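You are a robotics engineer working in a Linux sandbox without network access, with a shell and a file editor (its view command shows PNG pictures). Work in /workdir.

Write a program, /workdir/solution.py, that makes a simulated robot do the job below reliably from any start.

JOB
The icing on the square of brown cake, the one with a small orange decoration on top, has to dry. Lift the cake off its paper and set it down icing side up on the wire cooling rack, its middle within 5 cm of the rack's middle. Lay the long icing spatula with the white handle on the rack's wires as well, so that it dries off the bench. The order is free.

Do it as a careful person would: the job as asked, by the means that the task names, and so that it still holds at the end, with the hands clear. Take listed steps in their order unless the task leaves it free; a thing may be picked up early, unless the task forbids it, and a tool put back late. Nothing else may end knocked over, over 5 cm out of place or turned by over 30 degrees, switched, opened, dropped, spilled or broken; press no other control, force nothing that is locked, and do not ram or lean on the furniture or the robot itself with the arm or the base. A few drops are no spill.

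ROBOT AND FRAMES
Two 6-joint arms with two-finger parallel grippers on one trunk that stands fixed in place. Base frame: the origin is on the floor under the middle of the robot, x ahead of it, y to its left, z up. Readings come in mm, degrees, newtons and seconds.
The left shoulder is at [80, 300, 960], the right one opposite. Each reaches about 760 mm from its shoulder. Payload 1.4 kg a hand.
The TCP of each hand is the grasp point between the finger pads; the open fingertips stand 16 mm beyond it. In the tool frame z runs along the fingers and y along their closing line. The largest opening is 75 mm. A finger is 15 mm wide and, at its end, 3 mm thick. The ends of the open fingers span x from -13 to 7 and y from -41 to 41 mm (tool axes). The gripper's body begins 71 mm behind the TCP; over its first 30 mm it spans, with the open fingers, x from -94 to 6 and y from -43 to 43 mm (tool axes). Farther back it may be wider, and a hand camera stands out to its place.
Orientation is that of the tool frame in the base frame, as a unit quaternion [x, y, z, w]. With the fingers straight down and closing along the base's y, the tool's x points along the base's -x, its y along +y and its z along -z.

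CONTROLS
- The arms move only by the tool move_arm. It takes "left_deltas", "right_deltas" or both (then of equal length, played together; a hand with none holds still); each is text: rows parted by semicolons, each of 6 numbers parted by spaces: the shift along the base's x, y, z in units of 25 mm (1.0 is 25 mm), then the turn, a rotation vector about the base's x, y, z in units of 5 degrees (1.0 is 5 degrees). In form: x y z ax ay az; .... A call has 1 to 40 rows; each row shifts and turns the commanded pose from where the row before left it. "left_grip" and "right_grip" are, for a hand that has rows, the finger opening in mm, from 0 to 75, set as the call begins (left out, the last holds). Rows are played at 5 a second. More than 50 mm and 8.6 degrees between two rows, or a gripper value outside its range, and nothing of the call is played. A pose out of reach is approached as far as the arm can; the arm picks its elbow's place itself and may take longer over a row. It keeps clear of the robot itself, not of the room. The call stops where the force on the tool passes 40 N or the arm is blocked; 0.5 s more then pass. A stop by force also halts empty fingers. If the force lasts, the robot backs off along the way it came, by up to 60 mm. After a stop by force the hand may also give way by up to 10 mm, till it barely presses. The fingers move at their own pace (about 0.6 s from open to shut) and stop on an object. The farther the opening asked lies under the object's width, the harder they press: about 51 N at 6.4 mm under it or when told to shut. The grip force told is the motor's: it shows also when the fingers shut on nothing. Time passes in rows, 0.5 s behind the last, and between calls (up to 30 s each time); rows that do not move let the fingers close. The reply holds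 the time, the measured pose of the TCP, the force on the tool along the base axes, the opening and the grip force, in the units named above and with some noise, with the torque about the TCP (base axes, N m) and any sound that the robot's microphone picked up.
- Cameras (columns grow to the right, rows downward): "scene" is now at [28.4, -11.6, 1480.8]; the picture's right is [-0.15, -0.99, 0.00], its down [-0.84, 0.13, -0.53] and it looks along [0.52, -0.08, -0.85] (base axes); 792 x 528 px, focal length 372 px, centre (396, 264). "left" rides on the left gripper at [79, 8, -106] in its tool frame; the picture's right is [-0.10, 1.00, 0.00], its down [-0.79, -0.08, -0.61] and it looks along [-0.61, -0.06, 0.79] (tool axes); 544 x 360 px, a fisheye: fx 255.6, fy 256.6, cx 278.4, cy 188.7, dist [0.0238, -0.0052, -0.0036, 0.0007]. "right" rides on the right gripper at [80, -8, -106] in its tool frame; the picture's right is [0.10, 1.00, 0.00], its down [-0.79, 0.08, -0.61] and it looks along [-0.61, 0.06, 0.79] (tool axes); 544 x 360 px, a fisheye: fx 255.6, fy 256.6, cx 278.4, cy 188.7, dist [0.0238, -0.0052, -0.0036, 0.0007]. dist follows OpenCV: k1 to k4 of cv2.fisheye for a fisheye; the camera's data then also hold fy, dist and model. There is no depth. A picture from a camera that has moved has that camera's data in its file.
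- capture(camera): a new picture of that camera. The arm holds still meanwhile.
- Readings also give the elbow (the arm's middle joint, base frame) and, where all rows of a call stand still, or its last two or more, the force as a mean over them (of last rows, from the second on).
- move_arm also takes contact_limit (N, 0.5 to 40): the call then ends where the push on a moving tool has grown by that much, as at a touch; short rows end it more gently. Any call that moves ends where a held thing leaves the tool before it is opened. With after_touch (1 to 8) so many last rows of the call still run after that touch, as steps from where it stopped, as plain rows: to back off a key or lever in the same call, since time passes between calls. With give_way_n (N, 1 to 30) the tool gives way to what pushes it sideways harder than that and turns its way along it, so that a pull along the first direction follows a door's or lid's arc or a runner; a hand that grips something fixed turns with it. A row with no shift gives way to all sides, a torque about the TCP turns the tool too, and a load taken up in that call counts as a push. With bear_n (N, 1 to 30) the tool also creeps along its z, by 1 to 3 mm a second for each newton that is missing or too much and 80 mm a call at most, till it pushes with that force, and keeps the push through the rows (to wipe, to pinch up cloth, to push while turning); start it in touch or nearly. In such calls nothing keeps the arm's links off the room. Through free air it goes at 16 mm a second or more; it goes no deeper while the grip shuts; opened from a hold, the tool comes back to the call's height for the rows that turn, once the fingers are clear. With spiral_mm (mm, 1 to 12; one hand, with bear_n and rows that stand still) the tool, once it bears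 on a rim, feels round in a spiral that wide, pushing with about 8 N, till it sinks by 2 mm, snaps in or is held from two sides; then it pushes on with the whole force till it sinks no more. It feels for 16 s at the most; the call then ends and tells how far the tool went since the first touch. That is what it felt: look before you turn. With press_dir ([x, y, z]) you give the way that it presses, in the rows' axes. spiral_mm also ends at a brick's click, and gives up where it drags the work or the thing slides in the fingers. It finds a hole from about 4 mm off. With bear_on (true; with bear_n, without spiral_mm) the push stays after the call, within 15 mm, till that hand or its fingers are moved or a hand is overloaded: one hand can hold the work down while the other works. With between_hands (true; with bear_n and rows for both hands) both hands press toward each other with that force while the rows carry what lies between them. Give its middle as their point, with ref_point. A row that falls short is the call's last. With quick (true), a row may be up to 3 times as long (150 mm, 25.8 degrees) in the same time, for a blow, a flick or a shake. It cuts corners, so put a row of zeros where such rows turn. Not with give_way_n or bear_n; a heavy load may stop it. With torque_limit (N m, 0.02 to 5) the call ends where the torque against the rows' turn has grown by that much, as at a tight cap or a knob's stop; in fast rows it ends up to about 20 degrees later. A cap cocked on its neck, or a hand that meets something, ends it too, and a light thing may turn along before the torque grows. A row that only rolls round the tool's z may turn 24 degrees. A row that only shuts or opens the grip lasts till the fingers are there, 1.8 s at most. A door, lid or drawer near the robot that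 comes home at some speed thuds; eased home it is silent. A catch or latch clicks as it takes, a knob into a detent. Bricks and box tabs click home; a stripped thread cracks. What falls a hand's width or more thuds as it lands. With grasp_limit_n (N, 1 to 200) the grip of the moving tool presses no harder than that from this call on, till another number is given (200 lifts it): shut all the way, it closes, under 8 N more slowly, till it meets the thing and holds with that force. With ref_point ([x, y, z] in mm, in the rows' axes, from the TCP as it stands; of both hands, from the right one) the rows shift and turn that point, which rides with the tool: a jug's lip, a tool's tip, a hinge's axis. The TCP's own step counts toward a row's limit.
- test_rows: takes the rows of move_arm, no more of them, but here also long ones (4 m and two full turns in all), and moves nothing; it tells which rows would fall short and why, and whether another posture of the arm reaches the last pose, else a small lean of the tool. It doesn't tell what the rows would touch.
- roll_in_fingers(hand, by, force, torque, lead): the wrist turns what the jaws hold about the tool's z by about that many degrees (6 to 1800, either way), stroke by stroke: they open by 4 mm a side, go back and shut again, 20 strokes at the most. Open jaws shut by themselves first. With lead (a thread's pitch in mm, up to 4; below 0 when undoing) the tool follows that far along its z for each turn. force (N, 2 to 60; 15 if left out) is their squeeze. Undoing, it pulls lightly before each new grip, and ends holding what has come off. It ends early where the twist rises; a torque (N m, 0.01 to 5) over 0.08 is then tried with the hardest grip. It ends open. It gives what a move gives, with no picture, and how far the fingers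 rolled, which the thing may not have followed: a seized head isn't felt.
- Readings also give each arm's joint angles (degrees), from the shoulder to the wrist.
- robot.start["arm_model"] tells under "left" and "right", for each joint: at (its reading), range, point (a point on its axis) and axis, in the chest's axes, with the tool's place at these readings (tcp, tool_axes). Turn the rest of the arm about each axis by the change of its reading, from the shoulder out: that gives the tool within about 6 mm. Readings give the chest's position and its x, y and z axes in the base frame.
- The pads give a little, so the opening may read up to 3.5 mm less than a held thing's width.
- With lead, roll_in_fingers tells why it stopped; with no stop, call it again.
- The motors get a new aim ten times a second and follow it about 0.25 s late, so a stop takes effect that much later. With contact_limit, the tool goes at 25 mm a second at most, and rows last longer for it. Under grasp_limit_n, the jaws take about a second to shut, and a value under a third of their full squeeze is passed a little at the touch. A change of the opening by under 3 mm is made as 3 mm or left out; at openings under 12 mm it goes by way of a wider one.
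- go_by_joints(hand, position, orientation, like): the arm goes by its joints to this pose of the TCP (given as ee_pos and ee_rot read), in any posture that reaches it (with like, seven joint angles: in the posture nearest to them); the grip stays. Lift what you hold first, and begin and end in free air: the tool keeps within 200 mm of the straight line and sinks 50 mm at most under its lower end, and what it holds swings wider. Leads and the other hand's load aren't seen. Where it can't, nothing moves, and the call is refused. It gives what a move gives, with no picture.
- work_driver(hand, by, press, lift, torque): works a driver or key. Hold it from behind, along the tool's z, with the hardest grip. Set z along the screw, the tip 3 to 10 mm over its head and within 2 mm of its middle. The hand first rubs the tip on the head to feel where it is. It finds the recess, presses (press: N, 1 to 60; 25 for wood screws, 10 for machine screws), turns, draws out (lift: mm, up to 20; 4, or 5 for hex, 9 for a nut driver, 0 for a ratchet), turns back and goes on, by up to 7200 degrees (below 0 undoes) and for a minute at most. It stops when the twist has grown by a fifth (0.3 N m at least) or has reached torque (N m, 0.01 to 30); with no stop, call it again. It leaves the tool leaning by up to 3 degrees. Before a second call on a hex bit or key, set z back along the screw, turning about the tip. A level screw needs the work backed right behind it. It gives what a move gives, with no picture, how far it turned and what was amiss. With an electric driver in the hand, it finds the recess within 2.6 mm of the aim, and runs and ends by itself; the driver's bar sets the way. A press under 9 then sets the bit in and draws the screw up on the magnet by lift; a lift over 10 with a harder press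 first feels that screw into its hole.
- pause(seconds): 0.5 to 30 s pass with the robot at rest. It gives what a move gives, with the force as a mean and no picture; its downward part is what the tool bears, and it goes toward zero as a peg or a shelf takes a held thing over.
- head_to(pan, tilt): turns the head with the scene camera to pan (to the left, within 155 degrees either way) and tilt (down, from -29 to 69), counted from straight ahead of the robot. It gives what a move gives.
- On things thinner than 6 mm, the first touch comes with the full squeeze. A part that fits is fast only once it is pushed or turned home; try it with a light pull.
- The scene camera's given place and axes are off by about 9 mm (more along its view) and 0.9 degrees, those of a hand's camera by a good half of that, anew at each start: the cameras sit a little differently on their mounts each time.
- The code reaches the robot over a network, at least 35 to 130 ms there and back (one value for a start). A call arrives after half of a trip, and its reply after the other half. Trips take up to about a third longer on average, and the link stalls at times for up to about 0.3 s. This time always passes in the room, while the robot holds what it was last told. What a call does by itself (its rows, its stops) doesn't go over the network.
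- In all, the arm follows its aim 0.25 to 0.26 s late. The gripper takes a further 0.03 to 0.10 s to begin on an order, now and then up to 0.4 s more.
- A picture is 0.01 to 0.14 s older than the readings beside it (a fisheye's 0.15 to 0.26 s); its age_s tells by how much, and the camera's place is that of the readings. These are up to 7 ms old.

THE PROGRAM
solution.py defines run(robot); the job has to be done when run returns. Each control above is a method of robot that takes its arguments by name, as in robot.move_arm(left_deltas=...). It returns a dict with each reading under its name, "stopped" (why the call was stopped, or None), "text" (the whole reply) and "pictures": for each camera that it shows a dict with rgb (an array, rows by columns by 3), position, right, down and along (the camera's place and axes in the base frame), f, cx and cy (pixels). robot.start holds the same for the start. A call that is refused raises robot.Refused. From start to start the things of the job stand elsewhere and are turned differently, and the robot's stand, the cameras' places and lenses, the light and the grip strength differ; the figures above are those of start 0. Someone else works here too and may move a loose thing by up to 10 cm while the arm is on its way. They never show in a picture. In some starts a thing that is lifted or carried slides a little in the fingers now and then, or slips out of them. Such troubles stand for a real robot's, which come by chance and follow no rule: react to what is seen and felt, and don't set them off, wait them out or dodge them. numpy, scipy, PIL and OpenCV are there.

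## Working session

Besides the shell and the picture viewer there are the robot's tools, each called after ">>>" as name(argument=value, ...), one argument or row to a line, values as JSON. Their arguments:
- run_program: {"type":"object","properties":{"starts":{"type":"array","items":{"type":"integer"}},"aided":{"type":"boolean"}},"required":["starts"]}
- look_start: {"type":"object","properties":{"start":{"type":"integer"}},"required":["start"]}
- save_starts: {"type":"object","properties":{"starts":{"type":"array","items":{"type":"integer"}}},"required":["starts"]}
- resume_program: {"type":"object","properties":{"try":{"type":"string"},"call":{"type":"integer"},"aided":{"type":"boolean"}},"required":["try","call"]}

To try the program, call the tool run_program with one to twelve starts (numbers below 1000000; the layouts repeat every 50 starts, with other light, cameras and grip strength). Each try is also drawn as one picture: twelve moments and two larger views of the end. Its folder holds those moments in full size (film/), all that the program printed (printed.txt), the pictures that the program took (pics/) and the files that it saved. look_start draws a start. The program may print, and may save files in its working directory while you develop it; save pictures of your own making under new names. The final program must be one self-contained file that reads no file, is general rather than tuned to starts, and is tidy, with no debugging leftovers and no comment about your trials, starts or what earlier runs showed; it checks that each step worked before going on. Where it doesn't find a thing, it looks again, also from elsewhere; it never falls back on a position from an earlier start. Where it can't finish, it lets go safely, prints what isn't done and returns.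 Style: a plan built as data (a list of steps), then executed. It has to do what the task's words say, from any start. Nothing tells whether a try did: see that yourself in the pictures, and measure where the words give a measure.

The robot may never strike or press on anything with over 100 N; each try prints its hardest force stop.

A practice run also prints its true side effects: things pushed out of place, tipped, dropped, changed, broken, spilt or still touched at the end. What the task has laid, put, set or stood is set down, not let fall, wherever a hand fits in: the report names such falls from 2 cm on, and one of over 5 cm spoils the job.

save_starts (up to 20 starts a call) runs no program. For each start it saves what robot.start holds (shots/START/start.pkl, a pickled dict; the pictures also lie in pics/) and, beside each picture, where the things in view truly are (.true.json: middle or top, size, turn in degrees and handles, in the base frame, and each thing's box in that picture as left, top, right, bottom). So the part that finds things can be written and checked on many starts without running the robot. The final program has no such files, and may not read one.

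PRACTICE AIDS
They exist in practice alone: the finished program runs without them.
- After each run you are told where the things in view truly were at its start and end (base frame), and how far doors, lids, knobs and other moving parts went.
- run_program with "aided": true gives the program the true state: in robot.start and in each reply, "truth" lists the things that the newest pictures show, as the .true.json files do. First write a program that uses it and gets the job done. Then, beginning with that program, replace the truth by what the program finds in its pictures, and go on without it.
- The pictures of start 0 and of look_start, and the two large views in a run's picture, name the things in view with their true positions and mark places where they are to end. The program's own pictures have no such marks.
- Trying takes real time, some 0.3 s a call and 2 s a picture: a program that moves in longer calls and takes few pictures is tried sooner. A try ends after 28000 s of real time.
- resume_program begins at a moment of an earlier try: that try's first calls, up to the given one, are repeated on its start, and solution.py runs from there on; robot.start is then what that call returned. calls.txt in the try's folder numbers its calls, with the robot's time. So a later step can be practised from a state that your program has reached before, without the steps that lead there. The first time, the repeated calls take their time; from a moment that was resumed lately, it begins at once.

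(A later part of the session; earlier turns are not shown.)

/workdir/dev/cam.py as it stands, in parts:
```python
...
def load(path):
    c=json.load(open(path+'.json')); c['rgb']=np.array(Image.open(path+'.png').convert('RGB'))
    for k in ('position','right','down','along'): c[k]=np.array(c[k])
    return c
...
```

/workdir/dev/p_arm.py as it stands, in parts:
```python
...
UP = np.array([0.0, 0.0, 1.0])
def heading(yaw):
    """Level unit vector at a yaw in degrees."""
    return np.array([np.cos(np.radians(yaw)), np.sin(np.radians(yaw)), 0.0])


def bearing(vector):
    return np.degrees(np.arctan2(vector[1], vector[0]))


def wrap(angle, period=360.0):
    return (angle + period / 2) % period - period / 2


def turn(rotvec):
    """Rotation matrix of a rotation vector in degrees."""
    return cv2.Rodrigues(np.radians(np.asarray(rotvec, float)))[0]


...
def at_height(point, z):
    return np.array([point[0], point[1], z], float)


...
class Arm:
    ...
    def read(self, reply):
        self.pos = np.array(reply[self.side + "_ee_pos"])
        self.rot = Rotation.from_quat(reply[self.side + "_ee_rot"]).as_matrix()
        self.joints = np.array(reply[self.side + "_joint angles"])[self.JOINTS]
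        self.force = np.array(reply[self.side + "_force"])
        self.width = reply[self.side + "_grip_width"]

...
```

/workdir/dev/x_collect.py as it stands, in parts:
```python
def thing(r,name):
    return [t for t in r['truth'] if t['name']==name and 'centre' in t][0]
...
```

```bash
cd /workdir; cat > dev/p_cam.py <<'E'


# ----------------------------------------------------------------- cameras

class View:
    """A picture together with the camera's place and lens."""

    def __init__(self, picture):
        self.rgb = picture["rgb"].astype(np.float32)
        self.position = np.array(picture["position"], float)
        self.axes = np.array([picture["right"], picture["down"], picture["along"]], float)
        self.focal = np.array([picture["f"], picture.get("fy", picture["f"])])
        self.centre = np.array([picture["cx"], picture["cy"]]) - 0.5
        self.dist = picture["dist"] if picture.get("model") == "fisheye" else None

    def project(self, points):
        local = (np.asarray(points) - self.position) @ self.axes.T
        radius = np.maximum(np.hypot(local[..., 0], local[..., 1]), 1e-9)
        if self.dist is None:
            scale = 1 / np.maximum(local[..., 2], 1.0)
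        else:
            angle = np.arctan2(radius, local[..., 2])
            scale = angle * np.polyval([*self.dist[::-1], 1.0], angle ** 2) / radius
        return self.centre + self.focal * local[..., :2] * scale[..., None]


def sample(image, pixels):
    """Interpolated values of an image at (column, row) places; zero outside it."""
    flat = np.asarray(pixels, np.float32).reshape(-1, pixels.shape[-2], 2)
    values = cv2.remap(image, flat, None, cv2.INTER_LINEAR)
    return values.reshape(pixels.shape[:-1] + image.shape[2:])
E
cat > dev/lib.py <<'E'
import glob,pickle,json,sys,time
from PIL import Image
for f in ('head','p_arm','p_cam','p_scene','p_hand'):
    try: src=open(f'/workdir/dev/{f}.py').read()
    except FileNotFoundError: continue
    exec(compile(src,f'/workdir/dev/{f}.py','exec'))
def logs(pat='00[56]'):
    for f in sorted(glob.glob(f'/workdir/runs/{pat}_start*/log.pkl')):
        D=pickle.load(open(f,'rb')); T={}
        for e in D['log']:
            for t in e['truth'] or []:
                if 'centre' in t: T[t['name']]=t
        yield f.split('/')[-2],{e['tag']:e for e in D['log']},T,D
def shots():
    for s in range(50):
        try: d=pickle.load(open(f'/workdir/shots/{s}/start.pkl','rb'))
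        except FileNotFoundError: continue
        T={}
        for c in ('scene','left','right'):
            for t in json.load(open(f'/workdir/shots/{s}/pics/000_{c}.true.json'))['things']:
                if 'centre' in t: T[t['name']]=t
        yield s,d,T
def grid(ims,cols,out='/workdir/dev/v.png'):
    ims=[np.clip(i,0,255).astype(np.uint8) for i in ims]; ims=[np.dstack([i]*3) if i.ndim==2 else i for i in ims]
    while len(ims)%cols: ims.append(ims[0]*0)
    Image.fromarray(np.vstack([np.hstack(ims[i:i+cols]) for i in range(0,len(ims),cols)])).save(out)
def loadpic(path):
    c=json.load(open(path[:-4]+'.json')); c['rgb']=np.array(Image.open(path).convert('RGB')); return c
E
cat > dev/t4.py <<'E'
from lib import *
ims=[]
for n,E,T,D in logs():
    v=View(E['scene']['pic'])
    c=np.array(T['pumpkin cake']['centre']); u=heading(10.5); w=heading(100.5)
    sp=T['icing spatula']; su=heading(sp['yaw']); sc=np.array(sp['centre'])
    P={'icing':at_height(c+22*w-20*u,941),'pump':at_height(c,956),'side':at_height(c-39*u,916),'paper':at_height(c+65*w-20*u,901),'wood':at_height(c+60*w-150*u,900),'handle':at_height(sc-100*su,920),'blade':at_height(sc+100*su,902)}
    print(n,' '.join(f"{k}{sample(v.rgb,v.project(p[None]))[0].astype(int)}" for k,p in P.items()))
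    if n.split('start')[1] in ('1','8','26'):
        X,Y=np.meshgrid(np.arange(1050,250,-2.),np.arange(520,-520,-2.),indexing='ij')
        px=v.project(np.dstack([X,Y,X*0+918]))
        t=sample(v.rgb,px)
        ims+= [t, (t[...,2]+2)/(t[...,0]+8)*300, sample(cv2.morphologyEx(v.rgb[...,2],cv2.MORPH_TOPHAT,np.ones((5,5))),px)*3]
grid(ims,3)
E
python3 dev/t4.py
```

```text
005_start2 icing[227 202 140] pump[216 126  46] side[77 39 10] paper[214 205 171] wood[177 107  29] handle[197 177 137] blade[30 25 14]
005_start5 icing[207 181 125] pump[229 142  59] side[99 49  8] paper[216 207 182] wood[163  95  21] handle[112  70  24] blade[48 36 28]
005_start6 icing[254 230 176] pump[255 218 148] side[134  59   5] paper[255 241 205] wood[224 131  49] handle[145 101  66] blade[127  65  20]
006_start0 icing[254 239 185] pump[239 145  62] side[93 47 14] paper[253 252 238] wood[236 144  43] handle[246 232 198] blade[58 47 36]
006_start1 icing[251 219 159] pump[197 131  49] side[202 165 113] paper[243 238 219] wood[221 145  48] handle[108  61  14] blade[105  68  33]
006_start10 icing[246 212 150] pump[254 162  78] side[105  51  10] paper[238 226 196] wood[193 115  32] handle[214 187 151] blade[40 27 11]
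006_start13 icing[252 234 170] pump[255 250 177] side[155  93  33] paper[255 255 233] wood[230 143  38] handle[151  94  36] blade[63 43 19]
006_start15 icing[179 151 101] pump[209 152  89] side[99 50  6] paper[196 184 154] wood[164  99  24] handle[109  63  12] blade[91 56 15]
006_start17 icing[255 255 244] pump[244 197  71] side[187 108  46] paper[253 253 253] wood[254 196  64] handle[224 177 118] blade[83 69 49]
006_start23 icing[204 164 119] pump[227 181 130] side[172 153 134] paper[167 117  67] wood[177 104  37] handle[214 188 157] blade[140  84  26]
006_start26 icing[252 225 158] pump[248 150  64] side[97 48 11] paper[246 227 188] wood[202 118  36] handle[232 199 151] blade[35 27 15]
006_start3 icing[254 235 180] pump[213 148  66] side[165 119  69] paper[248 238 216] wood[213 138  51] handle[122  78  40] blade[59 36 13]
006_start31 icing[249 218 172] pump[209 132  45] side[240 197 140] paper[244 227 197] wood[206 126  41] handle[249 220 175] blade[50 41 29]
006_start8 icing[216 190 133] pump[226 192 133] side[98 48  5] paper[214 209 187] wood[178 116  42] handle[97 61 28] blade[113  67  16]
```

View /workdir/dev/v.png

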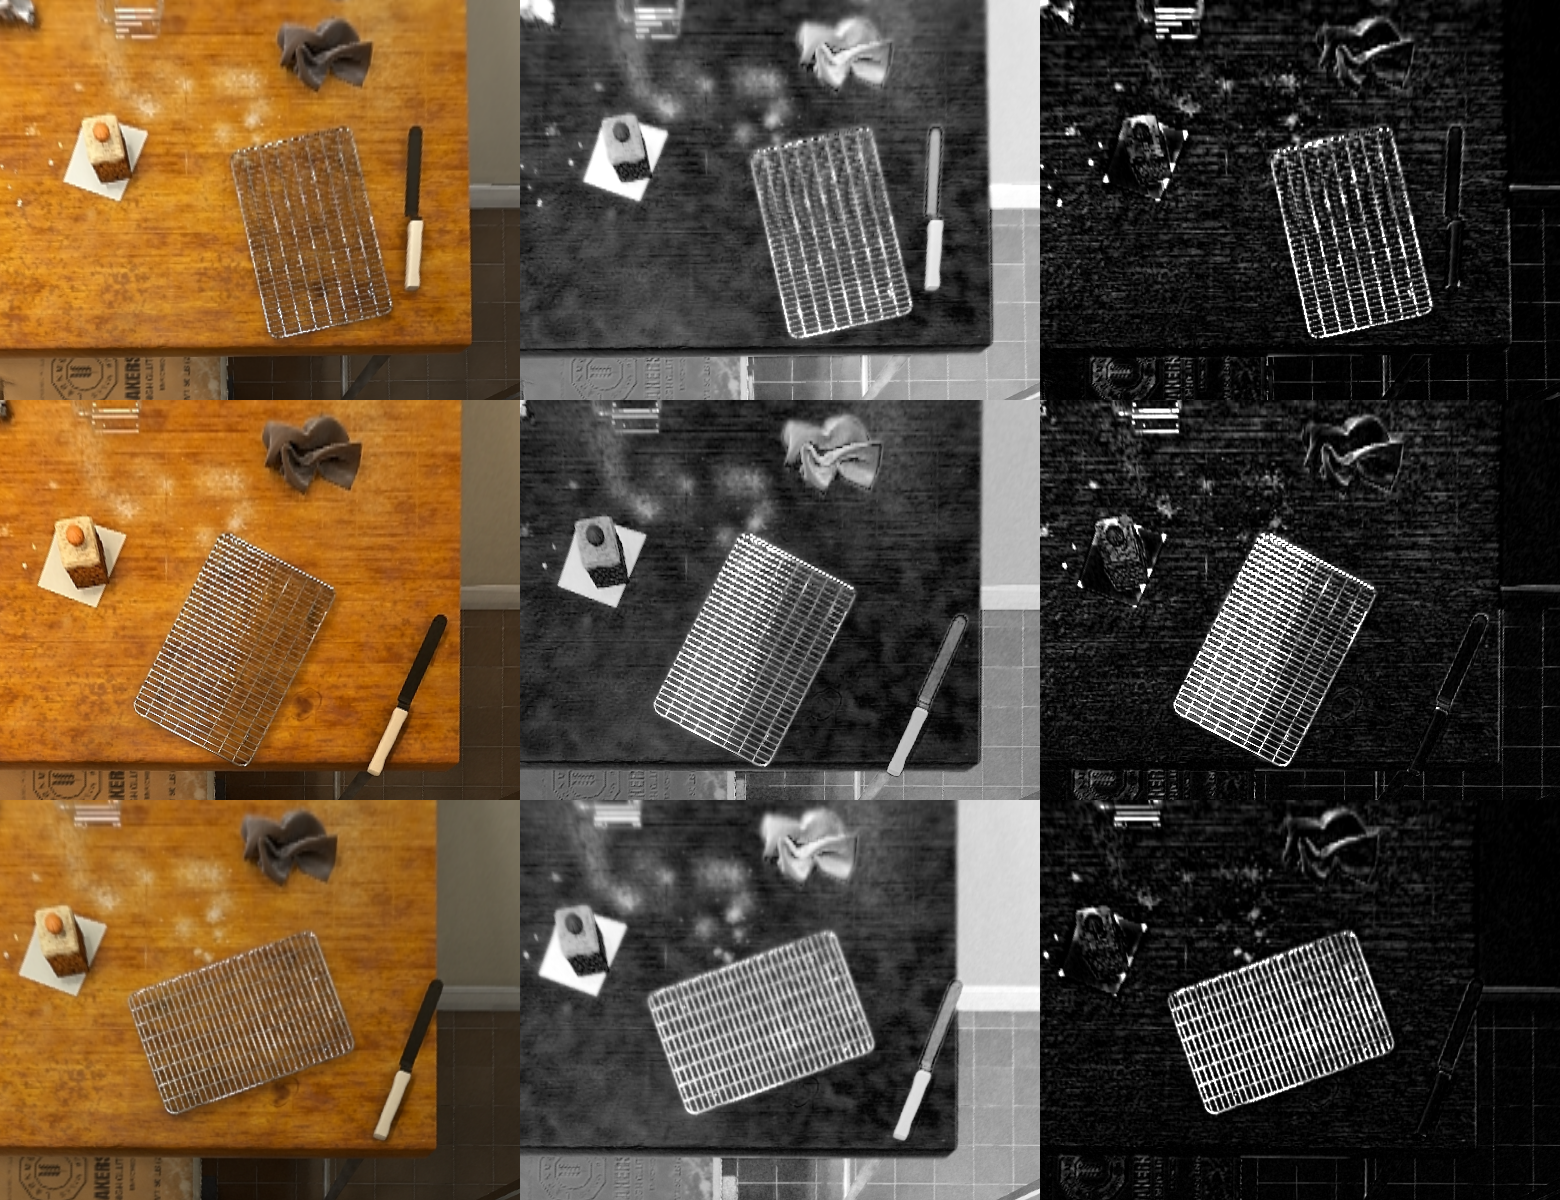

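```bash
cd /workdir; cat > dev/t5.py <<'E'
from lib import *
from scipy.optimize import least_squares
# fingertip pixels by threshold, then the mean 3D place in the tool frame
obs=[];ims=[]
for n,E,T,D in logs():
    for tag in ('f75','f30','r75','cake170','spat50'):
        if tag not in E: continue
        e=E[tag]; v=View(e['pic']); w=e.get('width',75)
        g=cv2.GaussianBlur(v.rgb[...,0],(0,0),0.7); m=(g<0.5*np.median(g[100:200,180:380])).astype(np.uint8)
        m=cv2.morphologyEx(m,cv2.MORPH_OPEN,np.ones((2,2)))
        _,lab=cv2.connectedComponents(m)
        for s in (1,-1):
            p=v.project((e['rot']@[0,s*(w/2+8),-12]+e['pos'])[None])[0].astype(int)
            t0=v.project((e['rot']@[7,s*(w/2+1),16]+e['pos'])[None])[0]
            ys,xs=np.nonzero(lab==lab[p[1],p[0]]); k=(np.abs(xs-t0[0])<25)&(np.abs(ys-t0[1])<30)
            if lab[p[1],p[0]]==0 or not k.any(): continue
            ys,xs=ys[k],xs[k]; y=ys.min(); x=xs[ys<=y+1].mean()
            if y<t0[1]-27: continue
            obs.append((n,tag,s,x-t0[0],y-1-t0[1]))
import collections
d=collections.defaultdict(list)
for n,tag,s,a,b in obs: d[tag,s].append((a,b))
for k,x in d.items(): print(k,len(x),np.mean(x,0),np.std(x,0))
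for n,E,T,D in logs('006'):
  if n.endswith('start0'):
    for tag in ('cake170','r75'):
        e=E[tag]; v=View(e['pic']); im=cv2.resize(np.uint8(255*(v.rgb/255)**.6),None,fx=5,fy=5,interpolation=cv2.INTER_CUBIC)
        for s in (1,-1):
          for t in ([7,37.5,16],[7,41,16],[0,37.5,16],[-13,37.5,16],[-13,37.5,0],[7,37.5,0],[7,37.5,-20],[7,50,-20],[-30,37.5,-20]):
            u=v.project((e['rot']@(np.array(t)*[1,s,1])+e['pos'])[None])[0]; q=tuple(np.int32(u*5+2)); cv2.circle(im,q,3,(255,0,0),-1)
            if s==1: cv2.putText(im,str(t),(q[0]+5,q[1]+(12 if t[1]==41 else 0)),0,.4,(0,255,0))
        ims.append(im[700:1200,800:2000])
grid(ims,1)
E
python3 dev/t5.py
```

```text
('spat50', 1) 13 [1.58 1.22] [4.18 4.85]
('spat50', -1) 12 [-1.42  0.56] [4.33 4.35]
('f75', 1) 10 [ 4.64 -0.1 ] [6.07 5.45]
('f75', -1) 10 [-0.65  0.17] [5.55 6.02]
('f30', 1) 10 [ 4.44 -0.04] [6.44 5.47]
('f30', -1) 10 [-0.22  0.83] [5.44 6.81]
('r75', 1) 9 [1.75 1.37] [3.17 5.63]
('r75', -1) 8 [ 0.98 -2.85] [9.73 9.14]
('cake170', 1) 10 [ 4.57 -0.8 ] [6.17 5.64]
('cake170', -1) 10 [-2.35 -1.39] [7.24 6.4 ]
```

View /workdir/dev/v.png

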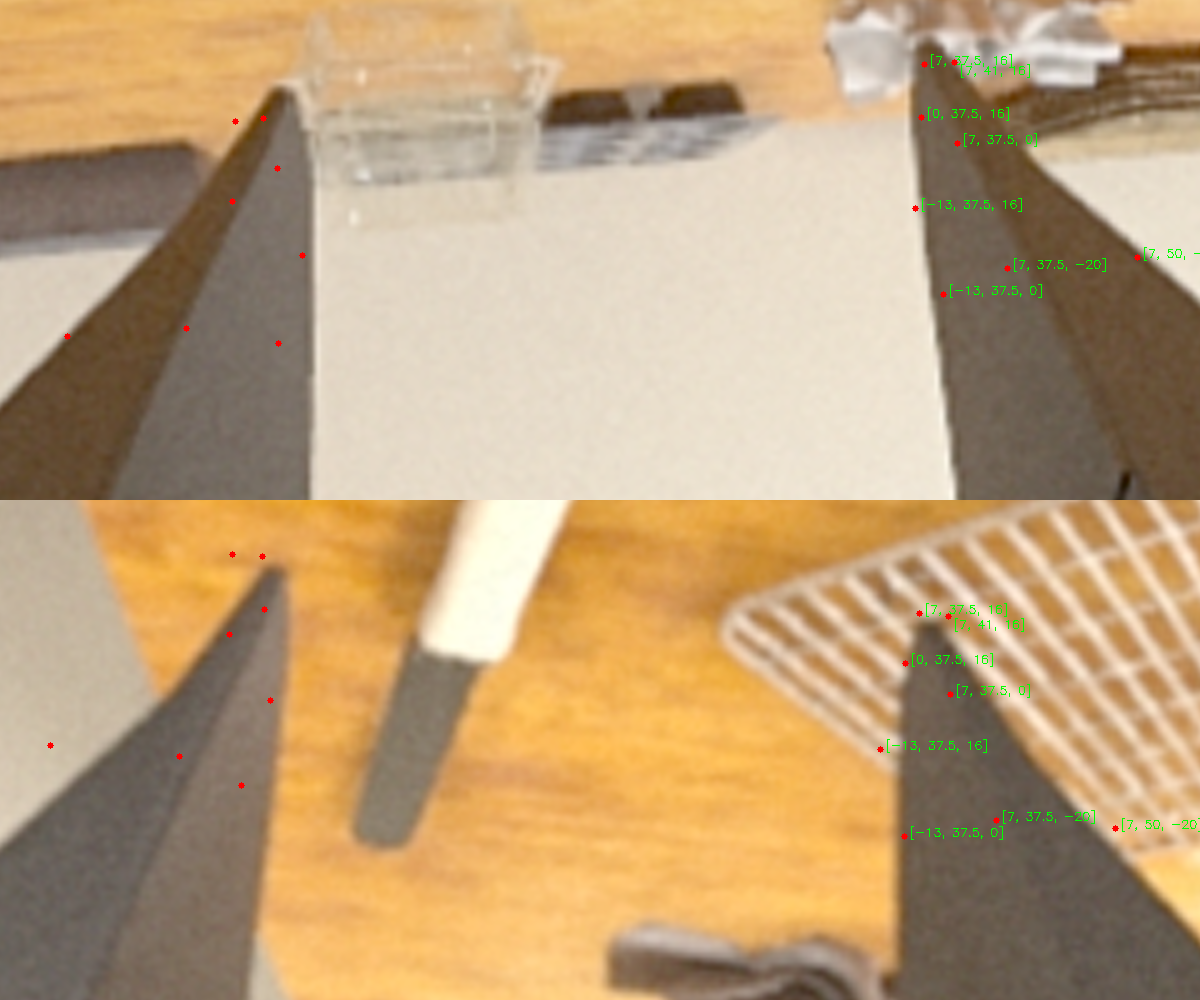

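```bash
cd /workdir; cat > dev/head.py <<'E'
from collections import namedtuple

import cv2
import numpy as np
from scipy.spatial.transform import Rotation

# Sizes of the workplace and its things, in mm.
BENCH_Z = 900.0
RACK_Z = BENCH_Z + 18.0
RACK_HALF = (200.0, 130.0)
CAKE_HALF = (39.0, 32.5)
CAKE_HEIGHT = 41.0
CRUMB_HEIGHT = 32.0                  # the brown part, under the icing
DECORATION_HEIGHT = 52.0             # of its middle
DECORATION_RADII = (14.0, 14.0, 9.5)
HANDLE_SPAN = (-165.0, -30.0)        # along the spatula, from its middle toward the tip
BLADE_SPAN = (0.0, 165.0)
HANDLE_HALF_WIDTH = 12.5
BLADE_HALF_WIDTH = 14.0
HANDLE_HEIGHT = 18.0                 # of its middle
E
cat >> dev/p_cam.py <<'E'


def ramp(values, zero, one):
    return np.clip((values - zero) / (one - zero), 0, 1).astype(np.float32)
E
cat > dev/p_scene.py <<'E'


# ------------------------------------------- finding things from the head

Place = namedtuple("Place", "pos yaw score")


def local_xy(place, point):
    """A point's level coordinates along and across a thing."""
    offset = np.asarray(point) - place.pos
    return np.array([offset @ heading(place.yaw), offset @ heading(place.yaw + 90)])


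def top_view(view, image, centre, radius, cell, z):
    """An image as seen from above on the level z; rows run along x, columns along y."""
    steps = np.arange(-radius, radius + 1) * cell
    x, y = np.meshgrid(centre[0] + steps, centre[1] + steps, indexing="ij")
    return sample(image, view.project(np.dstack([x, y, np.full_like(x, z)])))


class Overview:
    """A head-camera picture, searched with flat templates of the three things.

    A template is a list of layers (colour map, height, patches); a patch
    (x0, x1, y0, y1, weight) adds the map's weighted mean over that rectangle.
    """

    WORKSPACE = (np.array([620.0, 0.0, BENCH_Z]), 560.0)

    def __init__(self, view):
        self.view = view
        red, blue = view.rgb[..., 0], view.rgb[..., 2]
        grey = (blue + 2) / (red + 8)
        bench = top_view(view, np.dstack([red, grey]), self.WORKSPACE[0], 30, 10.0, BENCH_Z)
        wooden = (bench[..., 1] < 0.33) & (bench[..., 0] > 60)
        light = np.median(bench[..., 0][wooden]) if wooden.any() else 200.0
        level = red / light
        self.pale = ramp(grey, 0.35, 0.55) * ramp(level, 0.6, 0.85)
        self.dark = ramp(level, 0.55, 0.35) * ramp(grey, 0.15, 0.3)
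        self.crumb = ramp(level, 0.8, 0.6) * ramp(grey, 0.35, 0.22)
        self.orange = ramp(level, 0.7, 0.95) * ramp(grey, 0.5, 0.35)
        glint = cv2.morphologyEx(blue, cv2.MORPH_TOPHAT, np.ones((5, 5))) / light
        wire = ramp(cv2.morphologyEx(glint, cv2.MORPH_CLOSE, np.ones((7, 7))), 0.08, 0.2)
        self.wire_not_wood = wire - (1 - wire) * ramp(grey, 0.45, 0.3)
        self.glint = ramp(glint, 0.05, 0.3)

    def match(self, layers, centre, span, cell, yaws):
        """Best place of a template within `span` of a centre, among some yaws."""
        size = max(np.hypot(x, y) for layer in layers for p in layer[2] for x in p[:2] for y in p[2:4])
        half, reach = int(size / cell) + 2, int(span / cell)
        x, y = np.mgrid[-half:half + 1, -half:half + 1].astype(np.float32) * cell
        maps = [top_view(self.view, image, centre, half + reach, cell, centre[2] + z) for image, z, _ in layers]
        best = Place(centre, 0.0, -np.inf)
        for yaw in yaws:
            cos, sin, _ = heading(yaw).astype(np.float32)
            u, v = cos * x + sin * y, cos * y - sin * x
            score = 0
            for seen, (_, _, patches) in zip(maps, layers):
                kernel = 0
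                for x0, x1, y0, y1, weight in patches:
                    depth = np.minimum(np.minimum(u - x0, x1 - u), np.minimum(v - y0, y1 - v))
                    patch = ramp(depth, -cell / 2, cell / 2)
                    kernel = kernel + patch * np.float32(weight / patch.sum())
                score = score + cv2.matchTemplate(seen, kernel, cv2.TM_CCORR)
            if score.max() > best.score:
                row, column = np.unravel_index(score.argmax(), score.shape)
                best = Place(centre + cell * np.array([row - reach, column - reach, 0]), wrap(yaw), float(score.max()))
        return best

    def refine(self, layers, place):
        return self.match(layers, place.pos, 10, 1.5, place.yaw + np.arange(-5, 5.5))

    def search(self, layers, yaws, rack=None):
        """Search the workspace; what is seen over the rack stands on the rack's level."""
        place = self.match(layers, *self.WORKSPACE, 4.0, yaws)
        eye = self.view.position
        raised = eye + (place.pos - eye) * (RACK_Z - eye[2]) / (BENCH_Z - eye[2])
        if rack is not None and np.all(np.abs(local_xy(rack, raised)) < RACK_HALF):
            place = place._replace(pos=raised)
        return self.refine(layers, place)

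    def rack(self):
        (a, b), z = RACK_HALF, RACK_Z - BENCH_Z
        layers = [(self.wire_not_wood, z, [(-a, a, -b, b, 0.5), *frame(a, b, 0, 20, -0.25)]),
                  (self.glint, z, frame(a, b, -5, 1, 0.25))]
        place = self.search(layers, range(0, 180, 4))
        return place._replace(pos=at_height(place.pos, RACK_Z))

    def spatula(self, rack):
        def bar(span, half, weight):
            return [(*span, 2 - half, half - 2, weight), (*span, half + 5, half + 20, -weight / 2),
                    (*span, -half - 20, -half - 5, -weight / 2)]

        ends = [(x, x + 15, -9, 9, -0.05) for x in (HANDLE_SPAN[0] - 22, HANDLE_SPAN[1] + 10)]
        layers = [(self.pale, HANDLE_HEIGHT, bar(HANDLE_SPAN, HANDLE_HALF_WIDTH, 0.6) + ends),
                  (self.dark, 2.0, bar(BLADE_SPAN, BLADE_HALF_WIDTH, 0.4))]
        return self.search(layers, range(0, 360, 4), rack)

    def cake(self, rack):
        a, b = CAKE_HALF
        layers = [(self.pale, CAKE_HEIGHT, frame(a, b, -14, 0, 0.5) + frame(a, b, 3, 11, -0.15)),
                  (self.orange, DECORATION_HEIGHT, [(-10, 10, -10, 10, 0.3)]),
                  (self.crumb, 0.75 * CRUMB_HEIGHT, frame(a, b, -4, 4, 0.3)),
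                  (self.crumb, 0.25 * CRUMB_HEIGHT, frame(a, b, -4, 4, 0.3) + [(-10, 10, -10, 10, -0.3)])]
        return self.search(layers, range(0, 180, 6), rack)


def frame(a, b, inner, outer, weight):
    """Four patches along a rectangle's sides, from `inner` to `outer` mm outside it."""
    return [(a + inner, a + outer, -b, b, weight / 4), (-a - outer, -a - inner, -b, b, weight / 4),
            (-a, a, b + inner, b + outer, weight / 4), (-a, a, -b - outer, -b - inner, weight / 4)]
E
sed -i 's/^def logs/np.set_printoptions(precision=2, suppress=True, linewidth=200)\ndef logs/' dev/lib.py
cat > dev/t6.py <<'E'
from lib import *
def ev(n,pic,T):
    t=time.time(); o=Overview(View(pic)); r=o.rack(); s=o.spatula(r); c=o.cake(r); out=f'{n:>12}'
    for p,k,per in ((r,'cooling rack',180),(s,'icing spatula',360),(c,'pumpkin cake',180)):
        if k not in T: out+=' |'+' '*24; continue
        e=p.pos[:2]-T[k]['centre'][:2]; out+=f" | {e[0]:5.0f}{e[1]:5.0f} {wrap(p.yaw-T[k].get('yaw',10.5),per):6.1f} {p.score:5.2f} "
    print(out,f'{time.time()-t:.1f}s')
for n,E,T,D in logs(): ev(n,E['scene']['pic'],T)
for s,d,T in shots():
    if s in (2,6,9,10,12,15,25,27,28,32,33): ev(s,d['pictures']['scene'],T)
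E
python3 dev/t6.py
```

```text
  005_start2 |     0    5   -1.0  0.76  |    -7    8    0.0  0.90  |    10   10    1.5  0.93  0.7s
  005_start5 |    -4    8   -1.0  0.66  |   -12    8   -3.0  0.96  |     1    7    1.5  0.94  0.7s
  005_start6 |     9  -17    1.0  0.79  |    10  -20   -2.0  0.96  |    -2  -13    1.5  0.90  0.7s
  006_start0 |    16   -1    1.0  0.75  |    18   -4    0.0  0.98  |     8   10    0.5  0.69  0.7s
  006_start1 |   -12   10    0.0  0.71  |   -16   16   -1.0  0.95  |   -25    1    0.5  0.88  0.8s
 006_start10 |    -0   -4    1.0  0.76  |    -4  -10   -1.0  0.98  |     7    4    0.5  0.88  0.8s
 006_start13 |   -10   11    0.0  0.50  |   -18   12   -2.0  0.93  |   -17   -2    0.5  0.77  0.8s
 006_start15 |   -12   15    1.0  0.75  |   -14   18   -1.0  0.95  |    -8   12   -0.5  0.80  0.8s
 006_start17 |     0   10    0.0  0.78  |    -5   10   -2.0  0.95  |     4   11    0.5  0.69  0.8s
 006_start23 |    20   -6    0.0  0.55  |    19  -10   -3.0  0.97  |    32   -2    0.5  0.89  0.8s
 006_start26 |     8   -5    0.0  0.75  |     1   -6   -1.0  0.98  |    18    0    0.5  0.92  0.8s
  006_start3 |   -14  -10    0.0  0.63  |   -14   -7    0.0  0.99  |   -21  -14    0.5  0.86  0.8s
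 006_start31 |   -16    2    0.0  0.74  |   -16    6   -1.0  0.99  |   -29  -18    1.5  0.92  0.8s
  006_start8 |   -16  -10    0.0  0.86  |   -21  -10   -1.0  0.95  |   -12  -11    2.5  0.94  0.8s
           2 |     2    5   -1.0  0.77  |    -6   10    0.0  0.74  |    14   11    0.5  0.93  0.8s
           6 |     9  -17    1.0  0.78  |    28  -18   -3.0  0.62  |    -2  -13    2.5  0.90  0.8s
           9 |    -2   -8    0.0  0.75  |    -2  -11   -2.0  0.98  |     4   -4    0.5  0.84  0.8s
          10 |    -4   -2    1.0  0.76  |  -402   50   73.0  0.52  |     4    6    0.5  0.90  0.8s
          12 |     4   12   -1.0  0.82  |    10    8   -3.0  0.70  |    26   20    0.5  0.90  0.8s
          15 |   -11   15    1.0  0.77  |  -434   92   87.0  0.59  |    -6   13   -0.5  0.81  0.8s
          25 |    -1  -16   -1.0  0.79  |     8  -20   -3.0  0.63  |    11  -18   -1.5  0.86  0.7s
          27 |     1   31    0.0  0.82  |     7   32    2.0  0.56  |    12   41    1.5  0.89  0.7s
          28 |    16    1    0.0  0.71  |    15    0   -1.0  0.92  |    34   24    1.5  0.80  0.8s
          32 |    -0    2    0.0  0.68  |    -6    0    0.0  0.98  |    14    7    1.5  0.87  0.8s
          33 |     4   12    0.0  0.80  |    -2   18   -2.0  0.57  |     6    9    0.5  0.91  0.8s
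```

```bash
cd /workdir; cat > dev/p_hand.py <<'E'


# --------------------------------------- fitting outlines in hand pictures

# How the colour changes across an edge, from inside a thing to outside it.
BRIGHTER = (0.6, 0.6, 0.2)
LESS_BROWN = (0.2, 0.6, 0.8)
LESS_ORANGE = (-0.7, 0.6, 0.6)
LESS_PALE = (0.2, -0.2, -1.0)
ANY_CHANGE = (0.0, 0.0, 0.0)

Edge = namedtuple("Edge", "start end inside change slack")     # slack: mm it may lie off the model


class Outline:
    """Points along model edges, as they appear in a picture."""

    def __init__(self, edges, to_pixels, spacing=3.0):
        rows = []
        for edge in edges:
            start, end = np.array(edge.start, float), np.array(edge.end, float)
            length = np.linalg.norm(end - start)
            count = max(1, round(length / spacing))
            rows += [(start + (end - start) * (i + 0.5) / count, (end - start) / length, *edge[2:])
                     for i in range(count)]
        self.points, along, inside, self.change, self.slack = map(np.array, zip(*rows))
        self.pixels = to_pixels(self.points)
        normals = (to_pixels(self.points + along) - self.pixels) @ [[0, 1], [-1, 0]]
        normals /= np.linalg.norm(normals, axis=1, keepdims=True) + 1e-9
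        self.normals = normals * np.sign(np.sum(normals * (self.pixels - to_pixels(inside)), axis=1))[:, None]

    def contrast(self, image, shifts, gap):
        """Expected colour change across each point, for each shift of the points."""
        outer, inner = (sample(image, self.pixels + shifts + s * gap * self.normals) for s in (1, -1))
        rise = np.where(self.change.any(axis=1), np.sum((outer - inner) * self.change, axis=-1),
                        0.7 * np.linalg.norm(outer - inner, axis=-1))
        return rise / (30 + 0.25 * (outer + inner).mean(axis=-1))

    def best_shift(self, image, span):
        steps = np.arange(-span, span + 1, 2.0)
        shifts = np.stack(np.meshgrid(steps, steps), axis=-1).reshape(-1, 1, 2)
        score = np.tanh(self.contrast(cv2.GaussianBlur(image, (0, 0), 2), shifts, 4)).mean(axis=1)
        return shifts[score.argmax(), 0]

    def offsets(self, image, reach):
        """How far outward the picture's edge lies from each point, and how clear it is."""
        steps = np.arange(-reach, reach + 0.1, 0.25)
        contrast = self.contrast(image, steps[:, None, None] * self.normals, 1.25)
        best = (contrast * np.exp(-0.5 * (steps / reach) ** 2)[:, None]).argmax(axis=0)
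        return steps[best], ramp(contrast[best, np.arange(len(best))], 0.08, 0.3)


class Estimate:
    """Pose parameters with their covariance, improved by fitting edges in pictures."""

    def __init__(self, mean, spread):
        self.mean, self.cov = np.array(mean, float), np.diag(np.square(spread))

    def loosen(self, spread):
        self.cov = self.cov + np.diag(np.square(spread))

    def fit(self, image, edges, project, span, needed):
        """Update from one picture if the `needed` share of the outline is found in it.

        edges(params) lists the model's visible edges; project(params, points) draws them.
        """
        prior, params = np.linalg.inv(self.cov), self.mean.copy()
        for reach in (None, 9, 7, 5, 4, 3, 3):
            outline = Outline(edges(params), lambda points: project(params, points))
            if reach is None:
                offsets = outline.normals @ outline.best_shift(image, span)
                clear, noise = 1.0, 4.0
            else:
                offsets, clear = outline.offsets(image, reach)
                noise = 0.15 * reach + 1.3 * outline.slack
            moved = [project(params + nudge, outline.points) for nudge in 0.1 * np.eye(len(params))]
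            slopes = np.sum((np.array(moved) - outline.pixels) * outline.normals, axis=2).T / 0.1
            step, misfit = np.zeros(len(params)), 0.0
            for _ in range(5):
                weights = clear / (noise ** 2 + misfit ** 2) / 4 * np.ones(len(offsets))
                information = prior + slopes.T @ (slopes * weights[:, None])
                step = np.linalg.solve(information, slopes.T @ (weights * offsets) + prior @ (self.mean - params))
                misfit = offsets - slopes @ step
            params = params + step
        self.share = float(np.mean(clear * (np.abs(misfit) < 1.5 * noise)))
        if self.share >= needed:
            self.mean, self.cov = params, np.linalg.inv(information)
        return self.share >= needed


FINGER_INNER = [(7, 0, 16), (0, 0, 16), (-40, 0, -25)]
FINGER_OUTER = [(7, 0, 16), (7, 2, 16), (7, 6, -7), (7, 19, -35)]


def finger_edges(opening):
    """Outline of the fingers in the tool frame, as the hand's camera sees them."""
    edges = []
    for sign in (1, -1):
        def placed(point):
            return np.array([point[0], sign * (point[1] + opening / 2), point[2]])
        for line in (FINGER_INNER, FINGER_OUTER):
            edges += [Edge(placed(a), placed(b), placed((3, 2, -15)), BRIGHTER, 0.2) for a, b in zip(line, line[1:])]
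    return edges


def cake_edges(eye):
    """Outline of the cake, in its own frame, as seen from `eye`."""
    a, b = CAKE_HALF
    corners = np.array([(a, b, 0), (-a, b, 0), (-a, -b, 0), (a, -b, 0)])
    facing = [eye[1] > b, eye[0] < -a, eye[1] < -b, eye[0] > a]
    top, crumb, middle = CAKE_HEIGHT * UP, CRUMB_HEIGHT * UP, CAKE_HEIGHT / 2 * UP
    edges = []
    for i in range(4):
        start, end = corners[i], corners[(i + 1) % 4]
        if facing[i]:
            edges.append(Edge(start, end, middle, LESS_BROWN, 0.4))
            edges.append(Edge(start + crumb, end + crumb, start, LESS_BROWN, 2.0))
        if facing[i] != (eye[2] > CAKE_HEIGHT):
            edges.append(Edge(start + top, end + top, middle, ANY_CHANGE, 0.8))
        if facing[i] != facing[i - 1]:
            edges.append(Edge(start, start + crumb, middle, LESS_BROWN, 0.5))
    centre, radii = DECORATION_HEIGHT * UP, np.array(DECORATION_RADII)
    sight = (centre - eye) / radii
    side = heading(bearing(sight) - 90)
    rise = np.cross(side, sight / np.linalg.norm(sight))
    arc = [centre + radii * (np.cos(t) * side + np.sin(t) * rise) for t in np.radians(np.arange(-30, 211, 12))]
    return edges + [Edge(p, q, centre, LESS_ORANGE, 0.5) for p, q in zip(arc, arc[1:])]
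E
cat > dev/t7.py <<'E'
from lib import *
import lib
def handview(e):
    v=View(e['pic']); v.position=e['rot'].T@(v.position-e['pos']); v.axes=v.axes@e['rot']; return v
def calib(e):
    v=handview(e); m=Estimate(np.zeros(6),[3.5]*3+[.35]*3)
    pr=lambda p,P: v.project(P@turn(p[3:]).T+p[:3])
    m.fit(v.rgb,lambda p:finger_edges(e.get('width',75)),pr,24,0.0)
    return m,v,pr
if __name__=='__main__':
  data=[(n,tag,E[tag]) for n,E,T,D in logs() for tag in ('f75','f30','cake170','r75','spat50') if tag in E]
  for it in range(3):
    res=[]
    for n,tag,e in data:
        m,v,pr=calib(e)
        if it==2 and n[-2:] in('t0','t1','17'): print(n,tag,m.mean,round(m.share,2))
        o=Outline(finger_edges(e.get('width',75)),lambda P:pr(m.mean,P)); off,cl=o.offsets(v.rgb,4)
        res.append((o,off,cl,m,v,pr,e.get('width',75)))
    print('mean',np.mean([r[3].mean for r in res],0),np.std([r[3].mean for r in res],0),'share',np.sort([r[3].share for r in res])[[0,1,2,10,30]])
    from scipy.optimize import least_squares
    I0=np.array(lib.FINGER_INNER,float);O0=np.array(lib.FINGER_OUTER,float)
    cnt=[max(1,round(np.linalg.norm(b-a)/3)) for L in (I0,O0) for a,b in zip(L,L[1:])]
    def shape(x):
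        I=I0.copy();O=O0.copy(); I[1,0]+=x[0];I[2,2]+=x[1];O[1,1]+=x[2];O[2,1]+=x[3];O[2,2]+=x[4];O[3,1]+=x[5];I[1,2]+=x[6]; return I,O
    def f(x):
        I,O=shape(x); segs=[(a,b) for L in (I,O) for a,b in zip(L,L[1:])]
        P=np.concatenate([a+(b-a)*((np.arange(c)+.5)/c)[:,None] for (a,b),c in zip(segs,cnt)]); out=[]
        for o,off,cl,m,v,pr,w in res:
            Q=P+[0,w/2,0]; Q=np.r_[Q,Q*[1,-1,1]]
            out.append(cl*(np.sum((pr(m.mean-mm,Q)-o.pixels)*o.normals,1)-off))
        return np.r_[np.concatenate(out),x*.5]
    mm=np.mean([r[3].mean for r in res],0)*0.5
    x=least_squares(f,np.zeros(7),loss='cauchy',f_scale=.7).x; I,O=shape(x); lib.FINGER_INNER[:]=I.tolist(); lib.FINGER_OUTER[:]=O.tolist(); print(I.round(1).tolist(),O.round(1).tolist())
E
python3 dev/t7.py
```

```text
mean [ 0.27  0.48 -1.79  0.01  0.15 -0.01] [3.65 3.09 4.1  0.08 0.02 0.06] share [0.58 0.59 0.61 0.66 0.73]
[[7.0, 0.0, 16.0], [-5.3, 0.0, 15.5], [-40.0, 0.0, -31.8]] [[7.0, 0.0, 16.0], [7.0, 2.5, 16.0], [7.0, 7.0, -9.2], [7.0, 17.6, -35.0]]
mean [ 0.25  0.48 -1.36  0.02  0.01 -0.01] [3.75 3.11 4.5  0.16 0.05 0.1 ] share [0.83 0.83 0.84 0.9  0.95]
[[7.0, 0.0, 16.0], [-6.0, 0.0, 15.2], [-40.0, 0.0, -34.4]] [[7.0, 0.0, 16.0], [7.0, 2.5, 16.0], [7.0, 7.2, -10.4], [7.0, 17.5, -35.0]]
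006_start0 f75 [-2.32  0.78  9.63 -0.2  -0.03  0.13] 0.95
006_start0 f30 [-0.02  0.6   4.67 -0.18 -0.09  0.04] 0.94
006_start0 cake170 [-1.92  0.84  9.63 -0.24  0.    0.14] 0.98
006_start0 r75 [-3.83  1.89  4.38  0.12  0.05 -0.05] 0.99
006_start0 spat50 [-3.62  2.28  4.47  0.16  0.01 -0.07] 0.95
006_start1 f75 [ 3.    5.18 -3.37 -0.09  0.07  0.  ] 0.97
006_start1 f30 [ 3.47  5.03 -4.81 -0.12  0.02  0.  ] 0.87
006_start1 cake170 [ 2.68  5.35 -3.1  -0.09  0.12  0.02] 0.99
006_start1 r75 [-1.33 -0.23 -3.2  -0.05  0.02  0.06] 0.97
006_start1 spat50 [-1.56 -0.09 -3.23 -0.03  0.02  0.04] 0.93
006_start17 f75 [-3.21  7.22  0.25 -0.    0.   -0.05] 0.94
006_start17 f30 [-1.99  7.45 -2.79  0.03 -0.06 -0.03] 0.85
006_start17 cake170 [-3.45  7.33 -0.18  0.03 -0.03 -0.06] 1.0
006_start17 r75 [-0.92 -2.26  2.93  0.19  0.05 -0.09] 0.97
006_start17 spat50 [-0.91 -2.25  2.88  0.22  0.05 -0.12] 0.93
mean [ 0.18  0.49 -0.86  0.02  0.01 -0.02] [3.75 3.11 4.55 0.15 0.06 0.1 ] share [0.81 0.85 0.86 0.93 0.97]
[[7.0, 0.0, 16.0], [-6.3, 0.0, 14.7], [-40.0, 0.0, -35.1]] [[7.0, 0.0, 16.0], [7.0, 2.5, 16.0], [7.0, 7.3, -10.8], [7.0, 17.4, -35.0]]
```

```bash
cd /workdir; python3 - <<'E'
s=open('dev/p_hand.py').read()
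s=s.replace("[(7, 0, 16), (0, 0, 16), (-40, 0, -25)]","[(7, 0, 16), (-6, 0, 15), (-40, 0, -35)]").replace("[(7, 0, 16), (7, 2, 16), (7, 6, -7), (7, 19, -35)]","[(7, 0, 16), (7, 2.5, 16), (7, 7.3, -11), (7, 17.4, -35)]")
open('dev/p_hand.py','w').write(s)
E
cat > dev/t8.py <<'E'
from t7 import *
ims=[]
for n,E,T,D in logs():
    m,_,_=calib(E['cake150']); o=Overview(View(E['scene']['pic'])); c=o.cake(None)
    est=Estimate([*c.pos[:2],901,wrap(c.yaw,180),0,0,0],[18,18,5,2,3,3,3]); tc=np.array(T['pumpkin cake']['centre'])
    for i,tag in enumerate([t for t in E if t.startswith('cake') and t!='cake130']):
        e=E[tag]; v=handview(e)
        def pr(p,P):
            W=P@turn([0,0,p[3]]).T+p[:3]; L=(W-e['pos'])@e['rot']@turn(p[4:]); return v.project(L@turn(m.mean[3:]).T+m.mean[:3])
        def ed(p):
            eye=e['rot']@turn(p[4:])@(v.position-m.mean[:3])+e['pos']; return cake_edges((eye-p[:3])@turn([0,0,p[3]]))
        est.loosen([1.5,1.5,1.5,0,.4,.4,.4]); t=time.time()
        est.fit(v.rgb,ed,pr,50 if i==0 else 16,0)
        print(n,tag,(est.mean-[tc[0],tc[1],901,10.5,0,0,0])[:4].round(1),'world d',(e['rot']@est.mean[4:]).round(1),round(est.share,2),np.sqrt(np.diag(est.cov)).round(1) if n[-2:]=='t2' else '')
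        if tag in('cake150','cake75','cake68') and len(ims)<8:
            o=Outline(ed(est.mean),lambda P:pr(est.mean,P)); im=cv2.resize(v.rgb,None,fx=3,fy=3,interpolation=cv2.INTER_CUBIC)
            for q in o.pixels: cv2.circle(im,tuple(np.int32(q*3+1.5)),1,(0,255,0),-1)
            cc=np.int32(o.pixels.mean(0)*3); ims.append(im[cc[1]-160:cc[1]+160,cc[0]-180:cc[0]+180][::-1,::-1])
grid(ims,4)
E
python3 dev/t8.py
```

```text
005_start2 cake150 [-8.4 -0.8 -3.7  0.9] world d [ 0.1 -0.6  1.8] 0.91 [1.9 4.5 2.  1.7 1.6 0.7 1.2]
005_start2 cake100 [-7.4  4.  -5.1  1.9] world d [-0.2 -0.5  3.2] 0.93 [1.2 2.3 0.8 1.4 1.2 0.5 0.9]
005_start2 cake68 [-6.2  3.1 -5.1  1.5] world d [-0.1 -0.6  3.2] 0.78 [1.  1.4 0.4 1.3 1.2 0.5 0.8]
005_start5 cake150 [-11.5  -0.2   8.5   1.1] world d [-2.9  3.4  1.3] 0.91 
005_start5 cake100 [-9.8  0.7  9.4  1.1] world d [-3.6  3.4  1.8] 0.76 
005_start5 cake68 [-9.2 -0.  10.1  0.7] world d [-3.6  3.3  1.9] 0.86 
005_start6 cake150 [-8.8 -0.7 -1.6  0.6] world d [ 1.9 -0.6  1.2] 0.91 
005_start6 cake100 [-8.5  3.6 -1.7  1.3] world d [ 1.8 -0.2  2.6] 0.94 
005_start6 cake68 [-7.5  4.1 -2.8  1.1] world d [ 2.  -0.2  2.8] 0.78 
006_start0 cake170 [-8.4 -0.8  1.7  0.7] world d [ 0.6 -0.4  0.3] 0.83 
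006_start0 cake150 [-8.8 -1.2  0.9  0.3] world d [0.7 0.1 0.4] 0.87 
006_start0 cake100 [-8.   2.5 -1.   1. ] world d [0.4 0.4 1.6] 0.91 
006_start0 cake75 [-6.6  3.4 -1.2  0.9] world d [0.7 0.1 2. ] 0.84 
006_start1 cake170 [-11.2  -0.3   4.1   0.5] world d [-0.4  0.6  0.3] 0.86 
006_start1 cake150 [-10.5  -1.8   4.4  -0. ] world d [-0.3  0.8  0.1] 0.92 
006_start1 cake100 [-9.7  1.   2.5  0.4] world d [-0.4  1.2  1. ] 0.91 
006_start1 cake75 [-8.7  1.8  2.3  0.3] world d [-0.2  1.9  1.4] 0.8 
006_start10 cake170 [-10.5  -3.1   7.8   0.4] world d [-1.5  3.1  0.5] 0.86 
006_start10 cake150 [-11.7  -2.9  11.3   0.4] world d [-1.5  3.1  0.5] 0.91 
006_start10 cake100 [-11.4   0.2   8.6   0.9] world d [-1.6  3.4  1.5] 0.92 
006_start10 cake75 [-10.2   0.3   8.5   0.8] world d [-1.5  3.7  1.7] 0.82 
006_start13 cake170 [-9.7 -1.1 -1.4  0.8] world d [-0.8 -1.3 -0.7] 0.82 
006_start13 cake150 [-8.9  3.  -3.9  1.4] world d [-0.7 -1.2 -0. ] 0.89 
006_start13 cake100 [-6.1  0.1 -5.7  0.7] world d [-1.1 -1.2 -0.6] 0.91 
006_start13 cake75 [-4.2 -0.2 -6.1  0.5] world d [-1.4 -1.  -0.6] 0.82 
006_start15 cake170 [-9.6 -2.6  2.4  0.4] world d [-0.3  0.1 -1. ] 0.88 
006_start15 cake150 [-10.2   0.7   0.1   0.9] world d [-0.2  0.3 -0.4] 0.93 
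006_start15 cake100 [-8.7 -6.  -1.7 -0.5] world d [-0.5  0.7 -1.9] 0.92 
006_start15 cake75 [-7.6 -4.7 -0.6 -0.4] world d [-0.4  0.9 -1.6] 0.82 
006_start17 cake170 [-5.5  1.2 -8.2  0.5] world d [ 0.2 -6.6  0.7] 0.83 
006_start17 cake150 [ -3.1  -1.7 -14.8   0.1] world d [-0.3 -5.9  0. ] 0.89 
006_start17 cake100 [ -1.2  -2.9 -17.7  -0.3] world d [-0.6 -5.2 -0. ] 0.91 
006_start17 cake75 [  0.4  -2.5 -18.   -0.4] world d [-0.6 -5.2  0.3] 0.77 
006_start23 cake170 [-7.7 -3.9  5.2  0.1] world d [0.5 1.8 0.6] 0.89 
006_start23 cake150 [-10.7   3.8   5.1   1.1] world d [0.6 1.8 2.1] 0.92 
006_start23 cake100 [-9.5  3.7  4.7  1. ] world d [0.3 2.3 2.3] 0.79 
006_start23 cake75 [-8.   0.6  4.5  0.3] world d [0.4 2.3 1.9] 0.83 
006_start26 cake170 [-9.8 -1.5  9.1  0.3] world d [-1.7  4.1  0.2] 0.87 
006_start26 cake150 [-11.5  -1.7   9.    0.2] world d [-1.8  4.1  0.2] 0.93 
006_start26 cake100 [-10.1  -0.8  10.2   0. ] world d [-1.7  4.2  0.7] 0.87 
006_start26 cake75 [-8.9 -0.   9.6 -0.1] world d [-1.7  4.9  1.1] 0.7 
006_start3 cake170 [-12.4  -5.3   6.    0.3] world d [-0.2  2.7  0.1] 0.86 
006_start3 cake150 [-13.3  -0.   10.5   0.9] world d [0.  2.6 1.1] 0.91 
006_start3 cake100 [-11.7   0.5   8.5   0.9] world d [-0.   3.   1.3] 0.87 
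006_start3 cake75 [-10.2  -2.2   8.4   0.3] world d [0.1 2.9 0.9] 0.78 
006_start31 cake170 [-13.1  -0.4   7.4   0.9] world d [-1.9  2.9  0.4] 0.83 
006_start31 cake150 [-12.9  -1.    9.6   0.6] world d [-1.8  2.6  0.3] 0.93 
006_start31 cake100 [-11.9  -1.1   7.3   0.2] world d [-1.6  3.3  0.3] 0.81 
006_start31 cake75 [-10.4  -1.7   9.   -0. ] world d [-1.7  3.1  0.4] 0.7 
006_start8 cake170 [-8.5  0.8 -5.4  2.1] world d [ 0.5 -4.5  0. ] 0.87 
006_start8 cake150 [ -7.9   0.7 -10.1   1.8] world d [ 0.7 -3.8  0.1] 0.91 
006_start8 cake100 [ -5.1  -2.5 -12.8   0.7] world d [ 0.7 -3.2 -0.7] 0.88 
006_start8 cake75 [ -3.7  -2.9 -12.3   0.5] world d [ 0.8 -3.3 -0.7] 0.73 
```

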